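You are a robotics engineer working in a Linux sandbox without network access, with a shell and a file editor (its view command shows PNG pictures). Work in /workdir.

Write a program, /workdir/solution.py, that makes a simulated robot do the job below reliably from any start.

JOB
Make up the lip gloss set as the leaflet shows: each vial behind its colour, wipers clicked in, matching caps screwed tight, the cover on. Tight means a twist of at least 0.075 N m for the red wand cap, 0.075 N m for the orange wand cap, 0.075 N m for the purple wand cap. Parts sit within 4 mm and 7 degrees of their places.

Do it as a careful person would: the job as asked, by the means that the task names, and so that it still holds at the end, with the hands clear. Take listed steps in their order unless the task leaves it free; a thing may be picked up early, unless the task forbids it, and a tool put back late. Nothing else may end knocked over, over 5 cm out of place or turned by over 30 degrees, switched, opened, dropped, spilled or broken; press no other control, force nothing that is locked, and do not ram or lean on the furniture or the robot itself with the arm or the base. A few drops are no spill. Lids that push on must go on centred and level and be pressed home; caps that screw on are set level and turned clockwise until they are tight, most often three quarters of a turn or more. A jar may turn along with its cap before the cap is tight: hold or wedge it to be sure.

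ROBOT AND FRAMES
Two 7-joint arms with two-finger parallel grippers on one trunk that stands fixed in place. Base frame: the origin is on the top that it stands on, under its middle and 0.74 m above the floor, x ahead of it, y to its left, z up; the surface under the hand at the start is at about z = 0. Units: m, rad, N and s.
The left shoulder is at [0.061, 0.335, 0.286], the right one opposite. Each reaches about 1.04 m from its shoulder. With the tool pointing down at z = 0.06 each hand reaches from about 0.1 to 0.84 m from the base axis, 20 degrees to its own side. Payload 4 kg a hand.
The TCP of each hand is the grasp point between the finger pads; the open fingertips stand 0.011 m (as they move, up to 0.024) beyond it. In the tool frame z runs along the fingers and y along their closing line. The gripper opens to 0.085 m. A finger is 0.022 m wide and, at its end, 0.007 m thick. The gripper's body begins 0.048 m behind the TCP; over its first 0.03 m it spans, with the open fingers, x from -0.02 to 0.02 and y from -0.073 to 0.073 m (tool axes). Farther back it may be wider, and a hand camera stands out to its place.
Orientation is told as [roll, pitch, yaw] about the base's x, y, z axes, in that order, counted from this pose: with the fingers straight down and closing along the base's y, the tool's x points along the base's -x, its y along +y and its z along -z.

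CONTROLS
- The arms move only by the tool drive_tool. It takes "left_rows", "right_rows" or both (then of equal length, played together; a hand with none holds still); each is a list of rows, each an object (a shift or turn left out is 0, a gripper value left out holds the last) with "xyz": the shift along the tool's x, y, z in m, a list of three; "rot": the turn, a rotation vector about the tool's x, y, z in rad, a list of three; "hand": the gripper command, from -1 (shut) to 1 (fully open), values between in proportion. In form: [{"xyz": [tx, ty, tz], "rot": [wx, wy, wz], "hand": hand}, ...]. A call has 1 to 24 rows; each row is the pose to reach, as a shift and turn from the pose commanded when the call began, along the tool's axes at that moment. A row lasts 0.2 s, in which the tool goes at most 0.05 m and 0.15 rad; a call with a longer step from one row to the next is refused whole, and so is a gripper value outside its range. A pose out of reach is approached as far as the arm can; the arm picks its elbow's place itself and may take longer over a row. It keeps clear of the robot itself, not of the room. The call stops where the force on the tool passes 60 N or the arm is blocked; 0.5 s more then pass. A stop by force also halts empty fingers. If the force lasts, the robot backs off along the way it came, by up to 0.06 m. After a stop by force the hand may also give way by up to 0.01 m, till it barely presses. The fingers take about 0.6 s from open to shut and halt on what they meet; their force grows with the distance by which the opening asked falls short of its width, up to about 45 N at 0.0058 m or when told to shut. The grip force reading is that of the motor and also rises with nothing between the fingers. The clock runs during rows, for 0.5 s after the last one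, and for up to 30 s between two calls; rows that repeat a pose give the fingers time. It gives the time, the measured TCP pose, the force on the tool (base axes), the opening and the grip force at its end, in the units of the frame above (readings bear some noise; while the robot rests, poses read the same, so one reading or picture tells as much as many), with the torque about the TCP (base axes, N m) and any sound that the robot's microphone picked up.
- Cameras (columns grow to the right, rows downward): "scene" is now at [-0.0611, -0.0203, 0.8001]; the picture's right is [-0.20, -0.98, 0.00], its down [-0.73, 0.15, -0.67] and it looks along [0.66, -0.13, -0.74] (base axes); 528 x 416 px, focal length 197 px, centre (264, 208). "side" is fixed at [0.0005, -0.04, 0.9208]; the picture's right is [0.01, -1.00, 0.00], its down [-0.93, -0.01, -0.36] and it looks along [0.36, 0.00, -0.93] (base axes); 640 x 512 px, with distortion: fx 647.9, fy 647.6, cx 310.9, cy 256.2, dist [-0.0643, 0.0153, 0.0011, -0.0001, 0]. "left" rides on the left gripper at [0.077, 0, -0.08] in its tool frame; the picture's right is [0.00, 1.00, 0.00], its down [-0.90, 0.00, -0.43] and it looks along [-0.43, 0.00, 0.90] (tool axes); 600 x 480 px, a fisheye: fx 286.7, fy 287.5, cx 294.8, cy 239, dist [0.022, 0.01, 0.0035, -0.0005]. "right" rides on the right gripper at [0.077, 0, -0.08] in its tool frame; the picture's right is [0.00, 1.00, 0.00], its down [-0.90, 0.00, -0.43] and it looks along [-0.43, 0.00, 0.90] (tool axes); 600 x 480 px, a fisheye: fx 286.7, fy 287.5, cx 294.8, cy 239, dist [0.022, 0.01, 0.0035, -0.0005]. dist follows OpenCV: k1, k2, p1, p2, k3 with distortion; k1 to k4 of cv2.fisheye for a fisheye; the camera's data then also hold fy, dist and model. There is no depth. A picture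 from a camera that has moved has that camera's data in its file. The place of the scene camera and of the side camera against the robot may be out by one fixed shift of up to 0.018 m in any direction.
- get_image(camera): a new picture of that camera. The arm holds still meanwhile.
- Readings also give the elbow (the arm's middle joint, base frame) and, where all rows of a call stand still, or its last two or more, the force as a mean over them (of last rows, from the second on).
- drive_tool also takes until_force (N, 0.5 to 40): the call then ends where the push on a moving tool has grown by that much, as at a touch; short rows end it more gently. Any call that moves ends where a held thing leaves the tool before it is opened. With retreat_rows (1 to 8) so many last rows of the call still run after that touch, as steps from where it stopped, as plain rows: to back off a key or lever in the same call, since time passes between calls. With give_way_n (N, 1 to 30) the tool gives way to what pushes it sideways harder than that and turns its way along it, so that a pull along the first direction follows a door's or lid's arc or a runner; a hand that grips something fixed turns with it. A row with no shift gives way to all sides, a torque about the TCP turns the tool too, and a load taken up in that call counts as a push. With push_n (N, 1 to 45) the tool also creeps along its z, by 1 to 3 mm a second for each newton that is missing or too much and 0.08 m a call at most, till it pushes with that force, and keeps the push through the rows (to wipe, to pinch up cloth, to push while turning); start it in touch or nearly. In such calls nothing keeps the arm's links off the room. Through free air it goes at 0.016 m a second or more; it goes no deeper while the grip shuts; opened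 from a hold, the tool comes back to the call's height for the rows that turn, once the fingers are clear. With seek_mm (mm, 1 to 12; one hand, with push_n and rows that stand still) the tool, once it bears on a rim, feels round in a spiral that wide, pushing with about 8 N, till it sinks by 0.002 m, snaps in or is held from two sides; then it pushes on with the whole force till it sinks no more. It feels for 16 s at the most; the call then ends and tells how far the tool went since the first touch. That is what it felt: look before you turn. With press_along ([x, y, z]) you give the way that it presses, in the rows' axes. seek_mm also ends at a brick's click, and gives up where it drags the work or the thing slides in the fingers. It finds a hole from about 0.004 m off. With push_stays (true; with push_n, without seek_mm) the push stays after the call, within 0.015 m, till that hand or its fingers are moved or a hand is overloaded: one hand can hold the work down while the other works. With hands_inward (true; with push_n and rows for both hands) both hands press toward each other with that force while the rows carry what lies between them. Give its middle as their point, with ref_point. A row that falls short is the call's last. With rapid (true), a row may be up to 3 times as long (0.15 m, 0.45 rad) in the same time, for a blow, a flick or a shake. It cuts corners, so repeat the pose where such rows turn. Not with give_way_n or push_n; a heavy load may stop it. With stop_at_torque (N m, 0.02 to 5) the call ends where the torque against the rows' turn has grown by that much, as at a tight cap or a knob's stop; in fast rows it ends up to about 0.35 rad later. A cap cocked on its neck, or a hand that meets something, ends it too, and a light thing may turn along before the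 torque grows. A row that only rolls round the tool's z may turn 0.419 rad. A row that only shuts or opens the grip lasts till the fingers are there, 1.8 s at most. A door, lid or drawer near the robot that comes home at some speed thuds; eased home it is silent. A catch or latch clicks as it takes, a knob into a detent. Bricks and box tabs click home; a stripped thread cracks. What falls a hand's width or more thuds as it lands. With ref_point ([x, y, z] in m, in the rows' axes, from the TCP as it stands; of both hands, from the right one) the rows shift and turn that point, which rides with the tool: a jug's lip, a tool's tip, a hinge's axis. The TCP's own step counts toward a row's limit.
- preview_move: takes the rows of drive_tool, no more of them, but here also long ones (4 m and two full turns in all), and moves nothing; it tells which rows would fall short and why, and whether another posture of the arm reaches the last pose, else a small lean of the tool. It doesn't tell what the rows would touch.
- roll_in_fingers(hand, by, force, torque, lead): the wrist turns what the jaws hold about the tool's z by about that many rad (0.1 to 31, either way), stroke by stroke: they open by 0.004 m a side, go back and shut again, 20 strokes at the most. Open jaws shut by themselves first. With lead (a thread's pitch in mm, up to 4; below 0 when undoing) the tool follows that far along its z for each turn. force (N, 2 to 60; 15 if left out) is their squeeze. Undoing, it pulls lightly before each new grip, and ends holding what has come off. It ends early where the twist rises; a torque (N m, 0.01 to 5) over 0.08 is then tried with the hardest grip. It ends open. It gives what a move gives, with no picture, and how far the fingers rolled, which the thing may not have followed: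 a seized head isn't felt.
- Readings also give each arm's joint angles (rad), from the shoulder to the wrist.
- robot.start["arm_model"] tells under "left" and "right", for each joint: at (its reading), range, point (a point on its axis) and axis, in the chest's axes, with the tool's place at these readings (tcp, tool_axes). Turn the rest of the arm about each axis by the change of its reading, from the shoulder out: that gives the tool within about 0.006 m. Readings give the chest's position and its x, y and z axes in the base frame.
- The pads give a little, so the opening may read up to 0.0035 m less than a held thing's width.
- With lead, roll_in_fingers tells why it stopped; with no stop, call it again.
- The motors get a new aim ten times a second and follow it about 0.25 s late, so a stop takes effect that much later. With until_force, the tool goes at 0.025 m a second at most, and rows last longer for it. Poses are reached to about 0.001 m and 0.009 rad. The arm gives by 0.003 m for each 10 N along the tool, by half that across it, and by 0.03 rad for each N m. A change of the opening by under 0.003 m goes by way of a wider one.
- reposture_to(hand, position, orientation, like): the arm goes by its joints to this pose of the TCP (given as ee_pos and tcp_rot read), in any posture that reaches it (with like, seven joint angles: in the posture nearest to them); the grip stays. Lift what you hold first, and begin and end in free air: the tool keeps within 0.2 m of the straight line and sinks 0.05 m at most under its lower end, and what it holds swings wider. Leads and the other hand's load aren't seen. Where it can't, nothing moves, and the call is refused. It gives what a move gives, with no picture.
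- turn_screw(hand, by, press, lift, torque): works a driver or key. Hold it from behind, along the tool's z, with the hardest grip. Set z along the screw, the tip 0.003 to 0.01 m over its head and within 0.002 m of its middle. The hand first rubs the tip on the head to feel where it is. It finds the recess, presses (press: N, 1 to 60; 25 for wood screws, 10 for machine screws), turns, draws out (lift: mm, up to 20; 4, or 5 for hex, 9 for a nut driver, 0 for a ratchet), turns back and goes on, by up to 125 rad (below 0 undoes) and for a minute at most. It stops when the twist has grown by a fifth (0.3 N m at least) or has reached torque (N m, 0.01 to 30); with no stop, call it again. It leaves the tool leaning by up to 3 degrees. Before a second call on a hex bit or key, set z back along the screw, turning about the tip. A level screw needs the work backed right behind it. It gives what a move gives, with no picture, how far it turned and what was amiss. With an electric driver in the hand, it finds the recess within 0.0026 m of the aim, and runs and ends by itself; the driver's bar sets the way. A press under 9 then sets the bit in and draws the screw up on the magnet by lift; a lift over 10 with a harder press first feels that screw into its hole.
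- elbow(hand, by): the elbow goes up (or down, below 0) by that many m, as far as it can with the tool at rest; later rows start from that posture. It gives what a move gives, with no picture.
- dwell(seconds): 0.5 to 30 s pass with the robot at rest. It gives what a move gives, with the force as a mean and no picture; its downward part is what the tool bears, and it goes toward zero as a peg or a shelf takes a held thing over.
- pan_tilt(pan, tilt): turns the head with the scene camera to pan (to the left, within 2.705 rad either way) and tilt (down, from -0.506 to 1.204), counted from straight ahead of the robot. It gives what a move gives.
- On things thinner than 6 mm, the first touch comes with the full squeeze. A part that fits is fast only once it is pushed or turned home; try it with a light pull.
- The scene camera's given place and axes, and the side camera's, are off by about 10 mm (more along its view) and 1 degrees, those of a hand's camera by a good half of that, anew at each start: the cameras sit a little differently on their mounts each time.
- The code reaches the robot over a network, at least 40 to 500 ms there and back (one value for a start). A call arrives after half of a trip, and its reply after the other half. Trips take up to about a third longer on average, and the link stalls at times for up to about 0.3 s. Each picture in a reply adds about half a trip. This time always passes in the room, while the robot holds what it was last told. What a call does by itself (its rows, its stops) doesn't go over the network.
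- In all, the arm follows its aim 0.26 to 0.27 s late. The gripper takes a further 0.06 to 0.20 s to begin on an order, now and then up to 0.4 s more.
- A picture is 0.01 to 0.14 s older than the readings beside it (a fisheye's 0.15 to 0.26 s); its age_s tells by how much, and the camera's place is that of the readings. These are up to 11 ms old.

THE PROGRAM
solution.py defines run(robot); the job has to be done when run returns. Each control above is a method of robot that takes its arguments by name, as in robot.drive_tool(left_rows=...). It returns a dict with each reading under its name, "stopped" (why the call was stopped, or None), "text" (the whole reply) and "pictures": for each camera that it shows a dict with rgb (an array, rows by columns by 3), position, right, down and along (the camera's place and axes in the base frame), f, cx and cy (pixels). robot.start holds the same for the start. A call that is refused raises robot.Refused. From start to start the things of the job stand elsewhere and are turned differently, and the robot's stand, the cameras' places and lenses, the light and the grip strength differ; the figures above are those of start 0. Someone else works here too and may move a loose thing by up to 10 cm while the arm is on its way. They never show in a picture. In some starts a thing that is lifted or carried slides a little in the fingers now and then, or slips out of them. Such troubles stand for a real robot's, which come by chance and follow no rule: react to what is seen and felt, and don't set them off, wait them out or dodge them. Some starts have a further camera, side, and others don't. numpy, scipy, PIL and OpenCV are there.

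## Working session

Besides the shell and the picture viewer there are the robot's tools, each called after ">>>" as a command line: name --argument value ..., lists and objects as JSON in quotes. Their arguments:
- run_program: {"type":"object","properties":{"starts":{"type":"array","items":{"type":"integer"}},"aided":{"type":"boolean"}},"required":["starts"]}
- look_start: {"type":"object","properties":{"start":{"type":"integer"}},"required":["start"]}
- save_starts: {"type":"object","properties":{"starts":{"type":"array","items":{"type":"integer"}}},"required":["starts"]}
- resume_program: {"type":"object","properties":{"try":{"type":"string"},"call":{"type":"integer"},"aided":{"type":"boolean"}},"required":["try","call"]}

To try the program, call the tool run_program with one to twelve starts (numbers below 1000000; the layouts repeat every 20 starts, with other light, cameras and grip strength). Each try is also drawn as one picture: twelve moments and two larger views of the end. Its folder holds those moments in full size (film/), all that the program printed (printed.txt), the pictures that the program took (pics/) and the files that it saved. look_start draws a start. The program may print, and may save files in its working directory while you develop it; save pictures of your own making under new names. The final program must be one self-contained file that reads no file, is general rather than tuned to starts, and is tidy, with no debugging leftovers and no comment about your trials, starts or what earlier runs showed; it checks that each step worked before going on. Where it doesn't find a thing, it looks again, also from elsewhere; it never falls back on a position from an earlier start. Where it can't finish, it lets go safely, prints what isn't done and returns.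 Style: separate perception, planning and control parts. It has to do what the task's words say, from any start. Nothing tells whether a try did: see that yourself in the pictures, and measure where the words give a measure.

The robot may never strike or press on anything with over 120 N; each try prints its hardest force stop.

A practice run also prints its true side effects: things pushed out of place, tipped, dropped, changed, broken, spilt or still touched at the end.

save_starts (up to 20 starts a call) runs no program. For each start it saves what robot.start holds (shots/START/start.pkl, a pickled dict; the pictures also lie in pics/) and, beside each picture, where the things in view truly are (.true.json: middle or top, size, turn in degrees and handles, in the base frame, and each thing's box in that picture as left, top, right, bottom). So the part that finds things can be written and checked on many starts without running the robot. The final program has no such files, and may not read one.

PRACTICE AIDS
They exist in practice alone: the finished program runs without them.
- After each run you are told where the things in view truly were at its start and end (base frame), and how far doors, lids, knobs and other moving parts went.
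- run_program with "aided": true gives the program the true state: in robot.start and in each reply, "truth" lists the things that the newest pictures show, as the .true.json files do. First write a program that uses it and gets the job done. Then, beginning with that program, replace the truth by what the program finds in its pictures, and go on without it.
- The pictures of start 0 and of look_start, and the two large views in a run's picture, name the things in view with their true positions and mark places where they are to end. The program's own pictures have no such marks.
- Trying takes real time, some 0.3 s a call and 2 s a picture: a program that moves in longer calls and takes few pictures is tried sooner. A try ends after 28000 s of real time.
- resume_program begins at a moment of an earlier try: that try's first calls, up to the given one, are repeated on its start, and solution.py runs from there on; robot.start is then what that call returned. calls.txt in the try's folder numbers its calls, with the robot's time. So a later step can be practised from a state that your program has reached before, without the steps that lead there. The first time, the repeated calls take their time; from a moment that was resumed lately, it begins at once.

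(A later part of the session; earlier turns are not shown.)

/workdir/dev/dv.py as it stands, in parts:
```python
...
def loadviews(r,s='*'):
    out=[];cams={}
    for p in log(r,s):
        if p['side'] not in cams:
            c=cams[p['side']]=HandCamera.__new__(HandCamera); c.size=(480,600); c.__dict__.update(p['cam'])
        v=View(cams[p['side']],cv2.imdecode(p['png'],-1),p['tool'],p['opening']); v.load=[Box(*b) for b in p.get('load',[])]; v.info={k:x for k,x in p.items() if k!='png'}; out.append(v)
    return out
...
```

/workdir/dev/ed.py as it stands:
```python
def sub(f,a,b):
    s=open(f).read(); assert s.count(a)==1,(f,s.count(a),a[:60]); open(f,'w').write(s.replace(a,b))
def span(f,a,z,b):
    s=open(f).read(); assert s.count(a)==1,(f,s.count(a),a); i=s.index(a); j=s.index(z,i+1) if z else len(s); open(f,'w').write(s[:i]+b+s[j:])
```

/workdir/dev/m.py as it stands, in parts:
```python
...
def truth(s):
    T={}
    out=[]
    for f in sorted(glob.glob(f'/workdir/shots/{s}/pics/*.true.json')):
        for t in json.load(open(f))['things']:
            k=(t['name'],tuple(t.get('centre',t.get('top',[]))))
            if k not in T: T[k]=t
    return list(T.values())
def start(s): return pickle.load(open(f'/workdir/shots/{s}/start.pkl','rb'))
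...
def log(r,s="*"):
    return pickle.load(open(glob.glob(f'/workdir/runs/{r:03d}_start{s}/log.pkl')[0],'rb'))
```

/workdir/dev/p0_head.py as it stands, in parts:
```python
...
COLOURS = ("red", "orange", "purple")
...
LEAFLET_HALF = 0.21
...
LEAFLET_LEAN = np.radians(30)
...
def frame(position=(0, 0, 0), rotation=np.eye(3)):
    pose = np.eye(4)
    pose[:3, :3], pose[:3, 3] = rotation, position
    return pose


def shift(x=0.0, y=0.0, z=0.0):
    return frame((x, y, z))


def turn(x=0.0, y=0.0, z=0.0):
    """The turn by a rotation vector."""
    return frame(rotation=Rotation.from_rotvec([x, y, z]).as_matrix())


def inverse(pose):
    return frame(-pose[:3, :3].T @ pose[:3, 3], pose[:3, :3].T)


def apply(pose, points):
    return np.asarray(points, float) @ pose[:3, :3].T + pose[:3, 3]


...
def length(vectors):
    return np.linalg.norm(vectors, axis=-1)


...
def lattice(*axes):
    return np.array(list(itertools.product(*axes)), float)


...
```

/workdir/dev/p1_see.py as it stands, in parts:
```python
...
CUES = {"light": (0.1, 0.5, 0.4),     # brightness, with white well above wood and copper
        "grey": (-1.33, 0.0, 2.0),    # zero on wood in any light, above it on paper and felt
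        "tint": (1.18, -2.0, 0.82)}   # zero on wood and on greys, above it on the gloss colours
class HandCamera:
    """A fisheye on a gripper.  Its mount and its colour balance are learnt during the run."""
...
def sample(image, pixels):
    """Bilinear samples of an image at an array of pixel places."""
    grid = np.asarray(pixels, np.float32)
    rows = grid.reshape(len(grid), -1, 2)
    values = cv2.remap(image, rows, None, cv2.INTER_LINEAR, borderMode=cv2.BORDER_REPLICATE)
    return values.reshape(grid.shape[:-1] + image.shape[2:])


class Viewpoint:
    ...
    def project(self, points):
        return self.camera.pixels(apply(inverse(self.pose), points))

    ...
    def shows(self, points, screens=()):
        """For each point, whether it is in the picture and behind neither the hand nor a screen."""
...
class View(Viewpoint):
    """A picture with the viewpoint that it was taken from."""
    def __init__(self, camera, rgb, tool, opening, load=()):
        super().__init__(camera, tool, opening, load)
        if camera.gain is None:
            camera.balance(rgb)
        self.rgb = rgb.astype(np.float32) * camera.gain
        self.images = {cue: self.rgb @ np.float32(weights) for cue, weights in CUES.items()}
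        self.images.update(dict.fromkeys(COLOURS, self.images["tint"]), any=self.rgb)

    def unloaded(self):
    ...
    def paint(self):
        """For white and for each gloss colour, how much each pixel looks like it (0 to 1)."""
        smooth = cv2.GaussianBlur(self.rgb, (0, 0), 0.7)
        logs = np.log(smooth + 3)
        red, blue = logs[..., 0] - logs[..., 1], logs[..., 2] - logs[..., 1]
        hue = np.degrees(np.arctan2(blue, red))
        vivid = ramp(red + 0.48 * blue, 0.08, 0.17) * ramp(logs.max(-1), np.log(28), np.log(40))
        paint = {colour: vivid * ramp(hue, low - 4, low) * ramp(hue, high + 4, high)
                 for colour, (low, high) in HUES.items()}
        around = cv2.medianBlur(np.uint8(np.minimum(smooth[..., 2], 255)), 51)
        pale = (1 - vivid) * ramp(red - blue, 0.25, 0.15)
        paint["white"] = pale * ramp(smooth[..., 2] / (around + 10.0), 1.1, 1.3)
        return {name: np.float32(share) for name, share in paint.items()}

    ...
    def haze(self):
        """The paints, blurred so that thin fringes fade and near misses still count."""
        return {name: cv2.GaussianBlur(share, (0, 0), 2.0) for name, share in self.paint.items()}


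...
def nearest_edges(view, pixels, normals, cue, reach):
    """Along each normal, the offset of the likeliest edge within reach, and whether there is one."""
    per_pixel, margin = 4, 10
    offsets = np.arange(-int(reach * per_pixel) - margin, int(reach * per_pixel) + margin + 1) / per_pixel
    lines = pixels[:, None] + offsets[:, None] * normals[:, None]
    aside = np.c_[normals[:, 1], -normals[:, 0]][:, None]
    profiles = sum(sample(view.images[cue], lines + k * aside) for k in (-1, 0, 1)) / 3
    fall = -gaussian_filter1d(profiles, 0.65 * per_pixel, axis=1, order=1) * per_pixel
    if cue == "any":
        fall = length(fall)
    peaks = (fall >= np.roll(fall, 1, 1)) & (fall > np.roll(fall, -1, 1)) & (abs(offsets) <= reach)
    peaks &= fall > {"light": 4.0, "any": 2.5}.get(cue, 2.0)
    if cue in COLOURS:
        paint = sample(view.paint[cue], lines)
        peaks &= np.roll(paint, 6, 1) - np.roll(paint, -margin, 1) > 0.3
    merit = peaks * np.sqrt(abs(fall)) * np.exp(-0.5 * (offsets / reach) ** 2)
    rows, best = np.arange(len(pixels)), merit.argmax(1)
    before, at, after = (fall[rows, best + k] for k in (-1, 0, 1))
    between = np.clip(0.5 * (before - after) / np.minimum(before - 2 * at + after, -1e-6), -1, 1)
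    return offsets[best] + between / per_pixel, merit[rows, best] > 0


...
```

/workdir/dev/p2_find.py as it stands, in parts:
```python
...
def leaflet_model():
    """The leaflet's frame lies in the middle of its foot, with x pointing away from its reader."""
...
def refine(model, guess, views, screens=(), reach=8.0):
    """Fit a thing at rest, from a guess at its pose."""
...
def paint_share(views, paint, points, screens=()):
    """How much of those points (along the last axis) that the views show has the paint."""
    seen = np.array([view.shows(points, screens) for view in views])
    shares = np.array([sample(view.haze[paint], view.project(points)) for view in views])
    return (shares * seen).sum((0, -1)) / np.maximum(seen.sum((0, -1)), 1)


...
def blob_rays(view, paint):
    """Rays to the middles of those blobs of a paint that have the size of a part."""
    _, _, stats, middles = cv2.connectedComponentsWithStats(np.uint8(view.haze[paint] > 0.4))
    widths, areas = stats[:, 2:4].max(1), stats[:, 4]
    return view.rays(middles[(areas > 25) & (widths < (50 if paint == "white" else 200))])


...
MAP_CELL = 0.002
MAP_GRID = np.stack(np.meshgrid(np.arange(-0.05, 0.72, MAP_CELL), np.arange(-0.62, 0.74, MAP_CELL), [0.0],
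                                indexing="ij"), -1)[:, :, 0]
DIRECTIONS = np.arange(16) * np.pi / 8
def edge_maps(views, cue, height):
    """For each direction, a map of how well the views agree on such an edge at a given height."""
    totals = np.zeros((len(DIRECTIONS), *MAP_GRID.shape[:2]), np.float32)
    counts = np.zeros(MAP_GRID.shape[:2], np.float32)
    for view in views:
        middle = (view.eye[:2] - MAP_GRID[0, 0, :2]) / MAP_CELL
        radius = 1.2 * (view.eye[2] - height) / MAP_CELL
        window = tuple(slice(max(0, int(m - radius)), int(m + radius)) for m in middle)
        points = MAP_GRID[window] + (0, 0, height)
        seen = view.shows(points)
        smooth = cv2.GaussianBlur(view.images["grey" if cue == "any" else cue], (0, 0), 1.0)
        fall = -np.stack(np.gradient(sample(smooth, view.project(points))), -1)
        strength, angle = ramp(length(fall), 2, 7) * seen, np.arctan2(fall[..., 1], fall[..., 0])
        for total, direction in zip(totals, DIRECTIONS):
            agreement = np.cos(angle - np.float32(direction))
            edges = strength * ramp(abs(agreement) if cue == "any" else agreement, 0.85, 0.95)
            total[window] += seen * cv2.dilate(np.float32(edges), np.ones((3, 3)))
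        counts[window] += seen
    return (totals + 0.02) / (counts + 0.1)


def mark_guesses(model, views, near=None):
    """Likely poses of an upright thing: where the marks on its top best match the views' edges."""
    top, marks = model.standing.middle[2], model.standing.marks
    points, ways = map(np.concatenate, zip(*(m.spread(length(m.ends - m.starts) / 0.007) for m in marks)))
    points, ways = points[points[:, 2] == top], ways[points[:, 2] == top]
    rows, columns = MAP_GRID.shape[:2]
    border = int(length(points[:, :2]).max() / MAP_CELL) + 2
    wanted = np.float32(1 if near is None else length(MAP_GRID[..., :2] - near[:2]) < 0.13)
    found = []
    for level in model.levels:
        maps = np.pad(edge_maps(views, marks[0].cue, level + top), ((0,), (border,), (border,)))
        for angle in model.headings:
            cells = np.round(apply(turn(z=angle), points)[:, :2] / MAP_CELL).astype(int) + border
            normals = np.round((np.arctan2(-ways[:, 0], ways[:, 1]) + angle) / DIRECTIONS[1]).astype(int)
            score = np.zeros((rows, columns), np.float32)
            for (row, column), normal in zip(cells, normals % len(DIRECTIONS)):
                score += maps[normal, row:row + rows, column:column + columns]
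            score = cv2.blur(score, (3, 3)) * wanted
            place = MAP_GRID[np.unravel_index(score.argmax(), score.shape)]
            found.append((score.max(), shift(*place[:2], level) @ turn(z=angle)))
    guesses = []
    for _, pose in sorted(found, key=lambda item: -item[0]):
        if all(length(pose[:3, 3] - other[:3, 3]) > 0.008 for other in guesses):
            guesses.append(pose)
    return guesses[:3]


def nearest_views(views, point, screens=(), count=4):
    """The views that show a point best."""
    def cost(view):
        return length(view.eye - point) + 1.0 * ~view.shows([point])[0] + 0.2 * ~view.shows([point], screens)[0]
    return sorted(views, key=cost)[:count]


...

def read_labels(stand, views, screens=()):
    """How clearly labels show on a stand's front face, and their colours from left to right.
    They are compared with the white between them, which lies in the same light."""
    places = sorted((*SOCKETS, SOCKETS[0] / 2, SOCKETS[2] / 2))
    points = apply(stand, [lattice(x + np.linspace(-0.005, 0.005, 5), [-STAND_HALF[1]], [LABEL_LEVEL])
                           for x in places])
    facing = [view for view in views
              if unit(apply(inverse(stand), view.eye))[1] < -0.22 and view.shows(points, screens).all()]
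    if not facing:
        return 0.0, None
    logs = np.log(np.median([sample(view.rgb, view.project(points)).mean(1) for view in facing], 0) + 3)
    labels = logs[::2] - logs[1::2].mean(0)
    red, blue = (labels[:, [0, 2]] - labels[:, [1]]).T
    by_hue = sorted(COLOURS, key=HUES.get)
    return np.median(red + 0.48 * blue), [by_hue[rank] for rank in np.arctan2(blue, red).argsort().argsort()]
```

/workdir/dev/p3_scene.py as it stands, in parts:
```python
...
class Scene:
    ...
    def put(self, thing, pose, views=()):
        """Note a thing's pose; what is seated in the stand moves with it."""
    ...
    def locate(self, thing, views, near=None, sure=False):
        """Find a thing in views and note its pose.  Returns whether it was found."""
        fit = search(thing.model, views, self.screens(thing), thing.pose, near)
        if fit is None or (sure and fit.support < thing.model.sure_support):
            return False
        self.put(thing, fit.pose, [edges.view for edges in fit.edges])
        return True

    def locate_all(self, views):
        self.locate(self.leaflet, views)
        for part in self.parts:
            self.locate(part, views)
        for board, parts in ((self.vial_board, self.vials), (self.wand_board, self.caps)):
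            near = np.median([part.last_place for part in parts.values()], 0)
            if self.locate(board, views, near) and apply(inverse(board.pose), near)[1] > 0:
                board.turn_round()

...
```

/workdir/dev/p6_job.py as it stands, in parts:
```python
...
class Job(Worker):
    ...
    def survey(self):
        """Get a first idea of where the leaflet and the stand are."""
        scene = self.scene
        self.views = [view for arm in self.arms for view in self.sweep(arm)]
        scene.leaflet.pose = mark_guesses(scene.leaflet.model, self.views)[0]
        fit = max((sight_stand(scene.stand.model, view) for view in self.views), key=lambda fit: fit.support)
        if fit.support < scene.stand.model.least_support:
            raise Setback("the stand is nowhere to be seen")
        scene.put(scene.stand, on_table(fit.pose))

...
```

```bash
cd /workdir/dev; cat m.py dv.py ed.py t8.py trf.sh; ls /workdir/runs; free -m; nproc
```

```text
import json,glob,pickle,numpy as np,cv2
def truth(s):
    T={}
    out=[]
    for f in sorted(glob.glob(f'/workdir/shots/{s}/pics/*.true.json')):
        for t in json.load(open(f))['things']:
            k=(t['name'],tuple(t.get('centre',t.get('top',[]))))
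            if k not in T: T[k]=t
    return list(T.values())
def start(s): return pickle.load(open(f'/workdir/shots/{s}/start.pkl','rb'))
def sheet(ims,cols,out,scale=1):
    h=max(i.shape[0] for i in ims); w=max(i.shape[1] for i in ims)
    rows=(len(ims)+cols-1)//cols
    S=np.zeros((rows*h,cols*w,3),np.uint8)
    for k,i in enumerate(ims):
        S[k//cols*h:k//cols*h+i.shape[0],k%cols*w:k%cols*w+i.shape[1]]=i
    if scale!=1: S=cv2.resize(S,None,fx=scale,fy=scale,interpolation=cv2.INTER_CUBIC if scale>1 else cv2.INTER_AREA)
    cv2.imwrite(out,S[...,::-1])
def log(r,s="*"):
    return pickle.load(open(glob.glob(f'/workdir/runs/{r:03d}_start{s}/log.pkl')[0],'rb'))
import sys,os,glob,types,pickle,time
from m import *
PARTS=sorted(glob.glob('/workdir/dev/p[0-9]_*.py'))
S=types.ModuleType('S'); sys.modules['S']=S
for f in PARTS: exec(compile(open(f).read(),f,'exec'),S.__dict__)
globals().update({k:v for k,v in S.__dict__.items() if not k.startswith('__')})
np.set_printoptions(linewidth=200,suppress=True,precision=2)
def tpose(t): return shift(t['centre'][0],t['centre'][1],t['foot_top_z'][0])@turn(z=np.radians(t['yaw']))
def ps(P): return '%s %s'%(np.round(P[:3,3]*1e3,2),np.round(np.degrees(Rotation.from_matrix(P[:3,:3]).as_euler('xyz')),1))
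def draw(view,shape,pose,size=300,half=None,screens=(),marks=True):
    e=match_edges(view,shape,pose,2,screens); u=view.project(apply(pose,e.points))
    if len(u)==0: u=view.project(apply(pose,[shape.middle]))
    c=np.round((u.max(0)+u.min(0))/2); half=half or int((u.max(0)-u.min(0)).max()*.6+8)
    k=size/(2*half+1)
    M=np.array([[k,0,(half+.5-c[0])*k-.5],[0,k,(half+.5-c[1])*k-.5]])
    im=cv2.warpAffine(np.clip(view.rgb,0,255).astype(np.uint8),M,(size,size),flags=cv2.INTER_CUBIC)
    if marks:
      for p,f in zip(u,e.found&(abs(e.misses(pose))<1.2)):
        q=M@np.r_[p,1]; cv2.circle(im,(int(round(q[0])),int(round(q[1]))),1,(0,255,0) if f else (0,200,255),-1)
    return np.ascontiguousarray(im[::-1,::-1])
def loadviews(r,s='*'):
    out=[];cams={}
    for p in log(r,s):
        if p['side'] not in cams:
            c=cams[p['side']]=HandCamera.__new__(HandCamera); c.size=(480,600); c.__dict__.update(p['cam'])
        v=View(cams[p['side']],cv2.imdecode(p['png'],-1),p['tool'],p['opening']); v.load=[Box(*b) for b in p.get('load',[])]; v.info={k:x for k,x in p.items() if k!='png'}; out.append(v)
    return out
def u8(v,g=1): return np.ascontiguousarray(np.clip(v.rgb*g,0,255).astype(np.uint8)[::-1,::-1])
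def crop(v,P,half,size=300,g=1.2):
    u=v.project(np.array([P],float))[0]
    return cv2.resize(cv2.getRectSubPix(np.clip(v.rgb*g,0,255).astype(np.uint8),(2*half,2*half),tuple(map(float,u)))[::-1,::-1],(size,size),interpolation=cv2.INTER_CUBIC)
def recal(V,sel):
    m=stand_model()
    for side in SIDES:
        W=[v for v in sel if v.info['side']==side]
        if not W: continue
        W[0].camera.mount=shift(*CAMERA_PLACE) @ turn(y=-CAMERA_PITCH) @ turn(z=np.pi / 2)
        fits=[fit_shape(m.standing,mark_guesses(m,[v])[0],[v],freedom(height=.01,tip=.02)) for v in W]
        r=calibrate_mount(W[0].camera,m.standing,fits); print('cal',side,ps(r),ps(W[0].camera.mount))
def sub(f,a,b):
    s=open(f).read(); assert s.count(a)==1,(f,s.count(a),a[:60]); open(f,'w').write(s.replace(a,b))
def span(f,a,z,b):
    s=open(f).read(); assert s.count(a)==1,(f,s.count(a),a); i=s.index(a); j=s.index(z,i+1) if z else len(s); open(f,'w').write(s[:i]+b+s[j:])
# offline planner test on the true scenes
from dv import *
class Rob:
    class Refused(Exception): pass
    def __init__(s,st): s.start=st; s.r=dict(st); s.t=0; s.n=0
    def rep(s): return {**{k:v for k,v in s.r.items() if k!='pictures'},'stopped':None,'text':''}
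    def reposture_to(s,hand,position,orientation,like):
        s.t+=abs(np.array(like)-s.r[hand+'_joint angles']).max()/.35+1.5; s.n+=1
        s.r.update({hand+'_ee_pos':position,hand+'_tcp_rot':orientation,hand+'_joint angles':like}); return s.rep()
def setup(s):
    rob=Rob(start(s)); J=Job(rob); J.unfold(); return rob,J
def fill(J,s):
    sc=J.scene; TT=truth(s); T={t['name']:t for t in TT}
    lf=T['gloss set leaflet']; L=shift(*lf['centre'][:2])@turn(z=np.radians(lf['yaw']+90))@shift(-.0965)
    sc.leaflet.pose=L; sc.stand.pose=tpose(T['gloss stand'])
    for c in COLOURS:
        if c+' gloss vial' in T: sc.put(sc.vials[c],tpose(T[c+' gloss vial']))
        if c+' wand cap' in T: sc.put(sc.caps[c],raised(tpose(T[c+' wand cap']),.05))
    for c,t in zip(COLOURS,[t for t in TT if 'wiper' in t['name']]): sc.put(sc.wipers[c],tpose(t))
    sc.cover.pose=tpose(T['clear cover']); sc.vial_board.pose=on_table(tpose(T['vial board']))@turn(z=np.pi); sc.wand_board.pose=on_table(tpose(T['wand board']))
if __name__=='__main__':
  for s in map(int,sys.argv[1:]):
    rob,J=setup(s); P=J.planner; sc=J.scene; t0=time.time(); out=[]
    try:
        for a in J.arms:
            side=np.sign(a.reach.shoulder[1])
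            for x,y,yaw in SWEEP: J.travel(a,tool_pose((x,side*y,.18),side*yaw))
        out.append('sweep %d moves %.0fs'%(rob.n,rob.t)); fill(J,s)
        for a in J.arms[::-1]:
            for t in P.calibration_views(a): J.travel(a,t)
        out.append('cal %d %.0fs cpu %.0f'%(rob.n,rob.t,time.time()-t0))
        if not P.workable(sc.stand.pose,3.):
            t0=time.time()
            for k,pl in enumerate(itertools.islice(filter(P.workable,P.free_places(sc.stand,turn(z=heading(sc.stand.pose)))),12)):
                pk=P.pick(sc.stand,pl,J.active)
                if pk: break
            out.append('\n   RELOC %d %s -> %s %s cpu %.0f\n'%(k,ps(sc.stand.pose),ps(pl),pk and (pk.arm.side,pk.grip,round(pk.cost,1)),time.time()-t0)); sc.stand.pose=pl
        t0=time.time()
        for th,seat in [(d[c],f(x)) for d,f in((sc.vials,vial_seat),(sc.wipers,wiper_seat),(sc.caps,cap_seat)) for c,x in zip(COLOURS,SOCKETS)]+[(sc.cover,cover_seat())]:
            if th.pose is not None:
                vs=[]
                for k in range(2):
                    a,t=P.close_view(J.free_arms()[:1 if k else 2],apply(th.pose,th.model.landmarks),sc.screens(th),vs); J.travel(a,t); vs.append(Viewpoint(a.camera,t,a.opening))
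                pk=P.pick(th,raised(sc.stand.pose@seat.pose,seat.rest),J.active)
                out.append(th.model.kind[:2]+':'+a.side[0]+'%.0f'%(100*max(length(v.eye-th.middle) for v in vs))+(pk.arm.side[0].upper()+'%d/%.1f'%(pk.grip.lean,pk.cost) if pk else 'NONE'))
                if pk: J.travel(pk.arm,pk.tool)
            th.pose=sc.stand.pose@seat.pose; sc.seat(th)
            if th.model.kind=='cap' and not P.overhead(th,.092,.032,J.arms[1:],1.): out.append('NOSCREW')
        out.append('cpu %.0f'%(time.time()-t0))
    except Setback as e: out.append('SETBACK %s'%e)
    print(s,*out,flush=True)
#!/bin/bash
sed -E 's/ q \[[^]]*\]//; s/ +/ /g; s/\[ /[/g; s/, /,/g; s/; the commanded pose now.*//' /workdir/runs/$(printf %03d $1)_start$2/trace.txt
002_start0
003_start13
003_start5
004_start5
005_start5
006_start5
007_start5
008_start5
009_start5
010_start14
010_start3
010_start4
011_start0
011_start13
011_start7
011_start9
012_start13
012_start14
012_start6
013_start0
013_start13
013_start5
014_start0
015_start1
015_start12
015_start14
015_start17
015_start2
015_start3
015_start4
015_start9
               total        used        free      shared  buff/cache   available
Mem:            3984         339        3564          13         301        3645
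Swap:              0           0           0
2
```

```bash
cd /workdir/dev; cat > e1.py <<'EOF'
from ed import *
f='p1_see.py'
sub(f,'''        self.images = {cue: self.rgb @ np.float32(weights) for cue, weights in CUES.items()}
        self.images.update(dict.fromkeys(COLOURS, self.images["tint"]), any=self.rgb)
''','')
sub(f,'''        """For white and for each gloss colour, how much each pixel looks like it (0 to 1)."""''','''        """For white and for each gloss colour, how much each pixel looks like it (0 to 255)."""''')
sub(f,'''{name: np.float32(share) for name''','''{name: np.uint8(255 * share) for name''')
sub(f,'''    profiles = sum(sample(view.images[cue], lines + k * aside) for k in (-1, 0, 1)) / 3
    fall = -gaussian_filter1d(profiles, 0.65 * per_pixel, axis=1, order=1) * per_pixel
    if cue == "any":
        fall = length(fall)
''','''    profiles = sum(sample(view.rgb, lines + k * aside) for k in (-1, 0, 1)) / 3
    fall = -gaussian_filter1d(profiles, 0.65 * per_pixel, axis=1, order=1) * per_pixel
    fall = length(fall) if cue == "any" else fall @ CUES.get(cue, CUES["tint"])
''')
sub(f,'''sample(view.paint[cue], lines)''','''sample(view.paint[cue], lines) / 255''')
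f='p2_find.py'
sub(f,'''for view in views])
    return (shares * seen)''','''for view in views]) / 255
    return (shares * seen)''')
sub(f,'''view.haze[paint] > 0.4''','''view.haze[paint] > 100''')
sub(f,'''cv2.GaussianBlur(view.images["grey" if cue == "any" else cue], (0, 0), 1.0)''','''cv2.GaussianBlur(view.rgb @ np.float32(CUES.get(cue, CUES["grey"])), (0, 0), 1.0)''')
EOF
python3 e1.py; grep -n "images\[" p?_*.py; ls /workdir/runs/015_start14 /workdir/runs/015_start14/pics | head -20; cat t1.py | head -30
cat > t12.py <<'EOF'
from dv import *
for s in range(20):
    T={t['name']:t for t in truth(s)}
    f=lambda n:'(%4.0f %4.0f %4.0f)'%(T[n]['centre'][0]*1e3,T[n]['centre'][1]*1e3,T[n]['yaw']) if n in T else '-'
    print(s,*[n[:7]+f(n) for n in('gloss set leaflet','gloss stand','vial board','wand board','clear cover')])
EOF
python3 t12.py
```

```text
/workdir/runs/015_start14:
pics
printed.txt
solution.py
trace.txt

/workdir/runs/015_start14/pics:
000_left.json
000_left.png
000_right.json
000_right.png
000_scene.json
000_scene.png
000_side.json
000_side.png
007_left.json
007_left.png
009_left.json
009_left.png
012_left.json
from dv import *
def models():
    M={'gloss stand':stand_model(),'gloss set leaflet':leaflet_model(),'vial board':board_model(VIAL_FELT_HALF),'wand board':board_model(WAND_FELT_HALF),'clear cover':cover_model()}
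    for c in COLOURS: M[c+' gloss vial']=vial_model(c); M[c+' wand cap']=cap_model(c)
    for k in range(3): M['white wiper %d'%k]=wiper_model()
    return M
def test(V,T):
    scr=[]
    for n,m in models().items():
        t0=time.time(); f=search(m,V,scr,np.array([t for t in T if t['name']==n][0]['centre'])+.03 if 'board' in n else None)
        if f is None: print('  ',n,'NOT FOUND %.1fs'%(time.time()-t0)); continue
        off={'vial':(0,0,.035),'cap':(0,0,-.0097),'wiper':(0,0,.0075),'cover':(0,0,.049),'stand':(0,0,.015),'leaflet':(.0965,0,.133),'board':(0,0,0)}[m.kind]
        c=apply(f.pose,off); t=min((t for t in T if n.startswith(t['name'])),key=lambda t:length(c-t['centre']))
        print('   %-18s'%n,'err',(c-t['centre'])*1e3,'yaw %.1f/%.0f tilt %.1f/%.0f sup %.2f wit %d %.1fs'%(np.degrees(heading(f.pose)),t['yaw'],np.degrees(tilt(f.pose)),t['tilt'],f.support,f.witnesses,time.time()-t0))
        if m.kind=='stand': print('     ',read_labels(f.pose,V),read_labels(f.pose@turn(z=np.pi),V))
        if m.kind not in('cover','board'): scr+=[b.grown(.012 if m.kind=='leaflet' else .001).moved(f.pose) for b in m.boxes]
if __name__=='__main__':
  for s in (7,9,0):
    V=loadviews(11,s); print(s); recal(V,[v for v in V[:26] if 'calib' in v.info['who'] or V.index(v) in (9,11,21,23)])
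    if sys.argv[1]=='a': V=[v for v in V[:26] if 'survey' in v.info['who']]
    else: V=V[-12:]
    test(V,[t for v in V for t in v.info['truth']])
0 gloss s( 618   20  -90) gloss s( 431   26  143) vial bo( 394  252  -86) wand bo( 364 -227 -116) clear c( 409 -249 -116)
1 gloss s( 539   90  -90) gloss s( 340   90  168) vial bo( 315  373 -101) wand bo( 313 -113  -86) clear c( 363 -109  -86)
2 gloss s( 611   37  -93) gloss s( 209  256  -68) vial bo( 385  231  -88) wand bo( 323 -264  -82) clear c( 372 -257  -82)
3 gloss s( 556  168  -93) gloss s( 166  360  -73) vial bo( 334  420  -83) wand bo( 302  -86  -72) clear c( 363  -69   55)
4 gloss s( 564   44  -90) gloss s( 112   13   78) vial bo( 326  278  -78) wand bo( 316 -199 -114) clear c( 362 -219 -114)
5 gloss s( 618  120  -90) gloss s( 296  172  150) vial bo( 347  368  -75) wand bo( 399 -135 -100) clear c( 449 -144 -100)
6 gloss s( 501  -23  -91) gloss s( 188  -51   35) vial bo( 265  218 -107) wand bo( 297 -298  -90) clear c( 357 -316 -161)
7 gloss s( 568  120  -90) gloss s( 257  110    0) vial bo( 334  353 -105) wand bo( 335 -167 -107) clear c( 383 -182 -107)
8 gloss s( 560  -10  -90) gloss s( 216   68  147) vial bo( 288  263  -86) wand bo( 295 -237  -72) clear c( 352 -199   93)
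9 gloss s( 564   53  -90) gloss s( 256    8 -180) vial bo( 335  337 -108) wand bo( 307 -150  -95) clear c( 357 -154  -95)
10 gloss s( 543  -51  -92) gloss s( 339  -11 -113) vial bo( 295  237  -93) wand bo( 284 -266  -97) clear c( 334 -271  -97)
11 gloss s( 545   93  -88) gloss s( 306   20  134) vial bo( 304  300 -104) wand bo( 279 -217  -84) clear c( 328 -212  -84)
12 gloss s( 510   54  -87) gloss s( 334   78  -68) vial bo( 254  312  -97) wand bo( 259 -176  -86) clear c( 309 -173  -86)
13 gloss s( 568   20  -90) gloss s( 292   43  -46) vial bo( 354  292  -92) wand bo( 326 -270  -69) clear c( 372 -252  -69)
14 gloss s( 443  130  -91) gloss s( 255  105 -146) vial bo( 217  363  -78) wand bo( 211 -113 -102) clear c( 260 -123 -102)
15 gloss s( 549   44  -91) gloss s( 298   39  -29) vial bo( 310  295  -93) wand bo( 322 -243 -104) clear c( 370 -255 -104)
16 gloss s( 502   94  -88) gloss s( 278   30    1) vial bo( 275  302  -92) wand bo( 253 -203  -58) clear c( 295 -176  -58)
17 gloss s( 455   92  -92) gloss s( 283  152  101) vial bo( 241  385  -95) wand bo( 216 -150  -84) clear c( 265 -144  -84)
18 gloss s( 554  -14  -87) gloss s( 284   22 -116) vial bo( 320  296  -99) wand bo( 306 -249  -97) clear c( 355 -255  -97)
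19 gloss s( 512   -9  -92) gloss s( 270   61 -149) vial bo( 284  254  -82) wand bo( 279 -208 -101) clear c( 328 -218 -101)
```

```bash
cd /workdir/dev; ls /workdir/runs/01[2345]*/log.pkl; cat /workdir/runs/015_start14/pics/007_left.json | head -c 700; cat >> dv.py <<'EOF'
def picviews(r,s,n=None):
    st=start(s%20); out=[]; cams={}
    for f in sorted(glob.glob(f'/workdir/runs/{r:03d}_start{s}/pics/*.png'))[:n and n+4]:
        if os.path.basename(f).startswith('000'): continue
        j=json.load(open(f[:-3]+'json')); side=f[:-4].split('_')[-1]; rgb=cv2.imread(f)[...,::-1]
        if side not in cams: cams[side]=HandCamera({**j,'rgb':rgb})
        c=cams[side]; R=np.array([j['right'],j['down'],j['along']]).T; R=Rotation.from_matrix(R).as_matrix()
        out.append(View(c,rgb,frame(j['position'],R)@inverse(c.mount),.085))
    return out[:n]
EOF
sed -i 's/def loadviews(r,s=.\*.):/def loadviews(r,s="*",sel=slice(None)):/; s/for p in log(r,s):$/for p in log(r,s)[sel]:/' dv.py
cat > t13.py <<'EOF'
from dv import *
m=leaflet_model()
for r,s in ((15,1),(15,2),(15,3),(15,4),(15,9),(15,12),(15,14),(15,17),(13,0),(13,13),(13,5),(12,6),(12,14)):
    V=loadviews(r,s,slice(12)) if os.path.exists(f'/workdir/runs/{r:03d}_start{s}/log.pkl') else picviews(r,s,12)
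    lf=[t for t in truth(s) if 'leaflet' in t['name']][0]; t0=time.time()
    out=[]
    for g in mark_guesses(m,V):
        f=refine(m,g,V)
        out.append('%s>%s %.2f/%d'%(np.int32((apply(g,(.0965,0,0))-lf['centre'])[:2]*1e3),np.int32((apply(f.pose,(.0965,0,0))-lf['centre'])[:2]*1e3),f.support,f.witnesses))
    print(s,len(V),*out,'%.1fs'%(time.time()-t0))
EOF
python3 t13.py
```

```text
/workdir/runs/012_start13/log.pkl
/workdir/runs/012_start14/log.pkl
/workdir/runs/012_start6/log.pkl
/workdir/runs/013_start0/log.pkl
/workdir/runs/013_start13/log.pkl
/workdir/runs/013_start5/log.pkl
/workdir/runs/015_start1/log.pkl
/workdir/runs/015_start12/log.pkl
/workdir/runs/015_start17/log.pkl
/workdir/runs/015_start2/log.pkl
/workdir/runs/015_start3/log.pkl
/workdir/runs/015_start4/log.pkl
{"position": [0.3426, 0.4909, 0.2492], "right": [0.9076, -0.4199, 0.0013], "down": [-0.3786, -0.8169, 0.4352], "along": [-0.1817, -0.3954, -0.9003], "f": 286.7, "cx": 294.8, "cy": 239.0, "fy": 287.5, "dist": [0.022, 0.01, 0.0035, -0.0005], "model": "fisheye", "age_s": 0.229}1 12 [1 4]>[ 2 -1] 0.56/8 [ 3 -5]>[ 2 -1] 0.55/8 [ 5 22]>[ 2 20] 0.43/5 1.7s
2 12 [3 3]>[ 4 -2] 0.58/6 [ 5 -7]>[ 4 -2] 0.58/6 [  5 164]>[  6 164] 0.46/5 1.5s
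3 12 [2 6]>[2 0] 0.80/8 [ 6 24]>[ 3 22] 0.62/6 [  4 -10]>[2 0] 0.80/8 1.4s
4 12 [2 2]>[4 0] 0.41/5 [ 4 -7]>[ 4 -4] 0.54/6 [ 4 15]>[4 6] 0.53/5 1.5s
9 12 [ 0 -2]>[-2 -3] 0.46/5 [0 6]>[-3  5] 0.43/5 [  0 -14]>[  0 -15] 0.31/5 1.5s
12 12 [ 2 -2]>[ 0 -1] 0.36/4 [2 6]>[0 1] 0.47/6 [  4 -14]>[ 2 -5] 0.45/5 1.5s
14 12 [ 235 -361]>[ 238 -358] 0.47/1 [ 235 -371]>[ 228 -372] 0.46/2 [ 0 -6]>[-2 -2] 0.43/6 1.4s
17 12 [1 0]>[ 0 -1] 0.58/8 [ 1 13]>[0 8] 0.55/8 [  3 -14]>[ 1 -6] 0.41/5 1.6s
0 12 [ 4 -1]>[ 5 -5] 0.73/7 [6 9]>[5 6] 0.74/8 [  4 104]>[ 5 94] 0.50/5 1.4s
13 12 [ 2 -1]>[ 3 -1] 0.47/6 [  2 -73]>[  3 -72] 0.37/3 [4 9]>[3 5] 0.62/7 1.4s
5 12 [ 4 -3]>[ 5 -3] 0.76/5 [4 7]>[5 0] 0.63/6 [  8 -21]>[  5 -14] 0.64/4 1.5sTraceback (most recent call last):
  File "/workdir/dev/t13.py", line 8, in <module>
    f=refine(m,g,V)
  File "/workdir/dev/p2_find.py", line 106, in refine
    fit = fit_shape(model.shape(guess), guess, views, allowed, screens, reach)
  File "/workdir/dev/p1_see.py", line 288, in fit_shape
    misses = np.concatenate([e.misses(pivot @ held)[e.found] for e in edges])
ValueError: need at least one array to concatenate
```

```bash
cd /workdir/dev; cat > e1.py <<'EOF'
from ed import *
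f='p2_find.py'
span(f,'''    wanted = np.float32(1 if near''','''def nearest_views''','''    best, poses = np.zeros((rows, columns), np.float32), np.zeros((rows, columns, 2))
    for level in model.levels:
        maps = np.pad(edge_maps(views, marks[0].cue, level + top), ((0,), (border,), (border,)))
        for angle in model.headings:
            cells = np.round(apply(turn(z=angle), points)[:, :2] / MAP_CELL).astype(int) + border
            normals = np.round((np.arctan2(-ways[:, 0], ways[:, 1]) + angle) / DIRECTIONS[1]).astype(int)
            score = np.zeros_like(best)
            for (row, column), normal in zip(cells, normals % len(DIRECTIONS)):
                score += maps[normal, row:row + rows, column:column + columns]
            score = cv2.blur(score, (3, 3))
            poses[score > best] = level, angle
            best = np.maximum(best, score)
    if near is not None:
        best *= length(MAP_GRID[..., :2] - near[:2]) < 0.13
    guesses = []
    for spacing in (0.008, 0.008, 0.2, 0.0):
        cell = np.unravel_index(best.argmax(), best.shape)
        guesses.append(shift(*MAP_GRID[cell][:2], poses[cell][0]) @ turn(z=poses[cell][1]))
        best *= length(MAP_GRID - MAP_GRID[cell]) > spacing
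    return guesses


''')
sub(f,'''def read_labels''','''def sight_leaflet(model, views):
    """Fit the leaflet in views of the whole table; more of them show it than the table's far edge."""
    return max((refine(model, guess, views) for guess in mark_guesses(model, views)),
               key=lambda fit: fit.witnesses + fit.support)


def read_labels''')
sub('p6_job.py','mark_guesses(scene.leaflet.model, self.views)[0]','sight_leaflet(scene.leaflet.model, self.views).pose')
sub('p3_scene.py','''        self.locate(self.leaflet, views)
''','''        self.put(self.leaflet, sight_leaflet(self.leaflet.model, views).pose)
''')
EOF
python3 e1.py; sed -i 's/,(12,6),(12,14))/)/' t13.py; python3 t13.py
```

```text
1 12 [1 4]>[ 2 -1] 0.56/8 [ 1 -3]>[ 2 -1] 0.55/8 [ 1 12]>[2 7] 0.50/6 [-294 -189]>[-293 -179] 0.68/11 2.0s
2 12 [3 3]>[ 4 -2] 0.58/6 [ 3 -6]>[ 4 -2] 0.58/6 [ 3 11]>[5 7] 0.68/8 [-366  113]>[-366  111] 0.64/10 1.7s
3 12 [2 6]>[2 0] 0.80/8 [ 2 -1]>[2 0] 0.80/8 [ 2 14]>[3 9] 0.74/7 [-311 -219]>[-311 -218] 0.61/10 1.6s
4 12 [2 2]>[4 0] 0.41/5 [ 2 -7]>[ 4 -4] 0.54/6 [ 2 10]>[4 6] 0.53/5 [-315 -155]>[-315 -147] 0.60/11 1.7s
9 12 [ 0 -2]>[-2 -3] 0.46/5 [  0 -10]>[-3 -3] 0.44/5 [0 6]>[-3  5] 0.43/5 [-315 -118]>[-313 -113] 0.39/6 1.8s
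12 12 [ 2 -2]>[ 0 -1] 0.36/4 [2 5]>[0 1] 0.48/6 [  2 -10]>[ 2 -4] 0.45/5 [-311 -103]>[-312 -104] 0.58/10 1.7s
14 12 [ 235 -361]>[ 238 -358] 0.47/1 [ 235 -369]>[ 229 -367] 0.34/1 [ 0 -7]>[-2 -2] 0.43/6 [ 235 -377]>[ 238 -385] 0.43/1 1.9s
17 12 [1 0]>[ 0 -1] 0.58/8 [ 1 -7]>[ 0 -1] 0.58/8 [1 8]>[0 8] 0.55/8 [ 221 -326]>[ 224 -322] 0.48/2 2.5s
0 12 [ 4 -1]>[ 5 -5] 0.73/7 [ 4 -9]>[ 5 -5] 0.73/7 [4 6]>[5 3] 0.72/7 [-323 -239]>[-323 -241] 0.56/8 2.3s
13 12 [ 2 -1]>[ 3 -1] 0.47/6 [ 2 -9]>[ 3 -5] 0.54/5 [2 6]>[3 2] 0.50/6 [-319 -117]>[-319 -113] 0.62/11 2.3s
5 12 [ 4 -3]>[ 5 -3] 0.76/5 [4 4]>[ 5 -3] 0.79/6 [  4 -11]>[ 6 -3] 0.76/5 [-323 -233]>[-322 -229] 0.56/10 2.2s
```

```bash
cd /workdir/dev; cat > e1.py <<'EOF'
from ed import *
f='p2_find.py'
span(f,'''def sight_leaflet''','''def read_labels''','''def sight_leaflet(model, views):
    """The leaflet's pose.  Unlike other long edges, its foot has paper behind it and wood beside that."""
    def paper(pose, across):
        points = apply(pose @ turn(y=LEAFLET_LEAN), lattice([0], LEAFLET_HALF * np.array(across), (0.02, 0.05, 0.08)))
        colours = np.concatenate([sample(view.rgb, view.project(points))[view.shows(points)] for view in views])
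        return (np.sum(colours @ CUES["grey"] > 25) + 1) / (len(colours) + 2)

    guesses = mark_guesses(model, views)
    contrasts = np.array([paper(pose, np.linspace(-0.9, 0.9, 10)) - paper(pose, (-1.2, -1.1, 1.1, 1.2))
                          for pose in guesses])
    print(contrasts)
    return guesses[np.argmax(contrasts > contrasts.max() - 0.1)]


''')
sub('p6_job.py','sight_leaflet(scene.leaflet.model, self.views).pose','sight_leaflet(scene.leaflet.model, self.views)')
sub('p3_scene.py','''        self.put(self.leaflet, sight_leaflet(self.leaflet.model, views).pose)
''','''        self.put(self.leaflet, sight_leaflet(self.leaflet.model, views))
''')
EOF
python3 e1.py; sed -i 's/for g in mark_guesses(m,V):/for g in [sight_leaflet(m,V)]:/' t13.py; python3 t13.py; sed -i '/print(contrasts)/d' p2_find.py
```

```text
[0.68 0.73 0.8  0.  ]
1 12 [ 1 -3]>[ 2 -1] 0.55/8 1.8s
[ 0.52  0.59  0.64 -0.19]
2 12 [ 3 -6]>[ 4 -2] 0.58/6 1.5s
[0.67 0.67 0.79 0.07]
3 12 [ 2 14]>[3 9] 0.74/7 1.5s
[0.67 0.72 0.77 0.02]
4 12 [2 2]>[4 0] 0.41/5 1.5s
[0.72 0.71 0.68 0.02]
9 12 [ 0 -2]>[-2 -3] 0.46/5 1.5s
[0.66 0.69 0.7  0.02]
12 12 [ 2 -2]>[ 0 -1] 0.36/4 1.6s
[-0.07 -0.09  0.64 -0.09]
14 12 [ 0 -7]>[-2 -2] 0.43/6 1.6s
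[0.68 0.75 0.76 0.13]
17 12 [1 0]>[ 0 -1] 0.58/8 1.8s
[0.64 0.68 0.56 0.06]
0 12 [ 4 -1]>[ 5 -5] 0.73/7 1.6s
[0.69 0.76 0.67 0.06]
13 12 [ 2 -1]>[ 3 -1] 0.47/6 1.9s
[ 0.44  0.43  0.49 -0.08]
5 12 [ 4 -3]>[ 5 -3] 0.76/5 1.9s
```

```bash
cd /workdir/dev; grep -n "print" p[0-5]_*.py; sed -n '/^def sight_leaflet/,/^def read_labels/p' p2_find.py; grep -n "leaflet" p3_scene.py p6_job.py; ./trf.sh 15 4 | grep -n -E "SETBACK|stopped|touch" | cut -c1-260 | head -20
```

```text
def sight_leaflet(model, views):
    """The leaflet's pose.  Unlike other long edges, its foot has paper behind it and wood beside that."""
    def paper(pose, across):
        points = apply(pose @ turn(y=LEAFLET_LEAN), lattice([0], LEAFLET_HALF * np.array(across), (0.02, 0.05, 0.08)))
        colours = np.concatenate([sample(view.rgb, view.project(points))[view.shows(points)] for view in views])
        return (np.sum(colours @ CUES["grey"] > 25) + 1) / (len(colours) + 2)

    guesses = mark_guesses(model, views)
    contrasts = np.array([paper(pose, np.linspace(-0.9, 0.9, 10)) - paper(pose, (-1.2, -1.1, 1.1, 1.2))
                          for pose in guesses])
    return guesses[np.argmax(contrasts > contrasts.max() - 0.1)]


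def read_labels(stand, views, screens=()):
p3_scene.py:32:def room_boxes(leaflet):
p3_scene.py:33:    """The robot's fixed parts, the shelf over the leaflet, and the walls behind it and to its left."""
p3_scene.py:34:    x, y = leaflet[:2, 3]
p3_scene.py:46:        self.leaflet = Thing("leaflet", leaflet_model(), NEAREST_LEAFLET)
p3_scene.py:58:        things = (self.leaflet, self.stand, *self.parts, self.vial_board, self.wand_board)
p3_scene.py:62:        """Boxes that may hide a thing; the leaflet's are wide enough to blot out its pictures."""
p3_scene.py:63:        return [box.grown(0.012 if other is self.leaflet else 0.0005)
p3_scene.py:93:        self.put(self.leaflet, sight_leaflet(self.leaflet.model, views))
p6_job.py:248:        """Get a first idea of where the leaflet and the stand are."""
p6_job.py:251:        scene.leaflet.pose = sight_leaflet(scene.leaflet.model, self.views)
79:#64 t=177 prepare_stand>make_stand_workable>relocate>take>descend>glide {'until_force': 4} L [111.4 13.8 45.5] [0.0,-0.002,2.934] F [0.5,0.8,2.2] T [0.02,0.02,-0.04] w 72.2 0.5 | stopped in row 6 (left hand): the force on the tool changed by as much as was 
80: SETBACK the left arm was stopped: stopped in row 6 (left hand): the force on the tool changed by as much as was asked
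93:#75 t=239 prepare_stand>make_stand_workable>relocate>take>descend>glide {'until_force': 4} L [122.8 10.5 48.7] [0.0,-0.613,2.929] F [0.2,-0.2,1.2] T [0.06,0.02,0.02] w 72.2 0.2 | stopped in row 6 (left hand): the force on the tool changed by as much as was 
94: SETBACK the left arm was stopped: stopped in row 6 (left hand): the force on the tool changed by as much as was asked
118:#97 t=297 prepare_stand>make_stand_workable>relocate>set_down>lower>feel {'until_force': 4.0} L [160. 19.7 39.2] [0.001,0.002,2.925] F [-0.3,-0.3,-4.9] T [0.05,0.03,0.05] w 61.2 27.4 | stopped in row 9 (left hand): the force on the tool changed by as much 
173:#147 t=430 fit_vial>insert>lower>feel {'until_force': 4.0} L [151.1 -20.8 68.9] [0.0,0.0,1.351] F [0.0,-1.2,0.8] T [-0.05,0.02,0.03] w 21.9 20.7 | stopped in row 18 (left hand): the force on the tool changed by as much as was asked
207:#175 t=497 fit_vial>insert>lower>feel {'until_force': 4.0} L [160.3 19. 67.9] [0.002,0.003,1.351] F [-0.5,0.5,-0.1] T [-0.01,-0.02,0.02] w 22.0 20.9 | stopped in row 18 (left hand): the force on the tool changed by as much as was asked
235:#197 t=560 fit_vial>insert>lower>feel {'until_force': 4} L [170.4 63.2 84.1] [-0.002,0.321,1.347] F [0.0,-0.3,0.2] T [-0.02,-0.01,-0.03] w 22.2 22.2 | stopped in row 7 (left hand): the force on the tool changed by as much as was asked
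236:#198 t=577 fit_vial>insert>lower>grope {'push_n': 6,'seek_mm': 5,'press_along': [-0.31551563859272713,0.0018978394886862704,0.9489184791164615]} L [171.6 64.5 83.1] [-0.004,0.317,1.353] F [1.2,0.7,3.9] T [-0.01,-0.03,0.01] w 22.2 21.9 | left hand out of re
259:#216 t=639 fit_vial>insert>lower>feel {'until_force': 4.0} L [171.2 61.7 84.2] [0.0,0.194,1.34] F [0.7,0.9,1.4] T [-0.04,0.0,0.03] w 22.2 22.5 | stopped in row 5 (left hand): the force on the tool changed by as much as was asked
260:#217 t=656 fit_vial>insert>lower>grope {'push_n': 6,'seek_mm': 5,'press_along': [-0.19278539057312089,-1.3877787807814457e-17,0.9812409455284514]} L [170.7 68.8 83.3] [0.001,0.199,1.352] F [-0.4,1.8,6.3] T [0.04,0.01,0.03] w 22.2 21.9 | the left tool went 
283:#235 t=715 fit_vial>insert>lower>feel {'until_force': 4.0} L [169.1 61.7 84.1] [-0.002,0.201,-1.784] F [0.1,-0.6,-0.3] T [-0.01,0.01,-0.01] w 22.2 22.3 | stopped in row 5 (left hand): the force on the tool changed by as much as was asked
284:#236 t=728 fit_vial>insert>lower>grope {'push_n': 6,'seek_mm': 5,'press_along': [-0.1996492978749009,0.0019597335305309993,0.9798654587761261]} L [165.8 59.1 77.7] [0.014,0.189,-1.771] F [0.1,-0.9,0.6] T [-0.08,0.03,0.04] w 22.2 22.1 | the left tool went s
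285: SETBACK the purple vial does not go in
294:#245 t=759 put_back>set_down>lower>feel {'until_force': 4.0} L [339.4 345. 65.2] [-0.002,0.197,1.92] F [-0.7,0.2,-0.3] T [0.0,0.03,0.02] w 22.2 21.9 | stopped in row 6 (left hand): the force on the tool changed by as much as was asked
328:#272 t=835 fit_vial>insert>lower>feel {'until_force': 4.0} L [167.9 66.6 69.2] [0.0,0.005,1.367] F [-0.5,-0.3,0.1] T [-0.02,0.0,0.03] w 22.1 23.7 | stopped in row 18 (left hand): the force on the tool changed by as much as was asked
342: SETBACK no hand can take hold of the wiper
348: SETBACK no hand can take hold of the wiper
353: SETBACK no hand can take hold of the wiper
358: SETBACK no hand can take hold of the wiper
```

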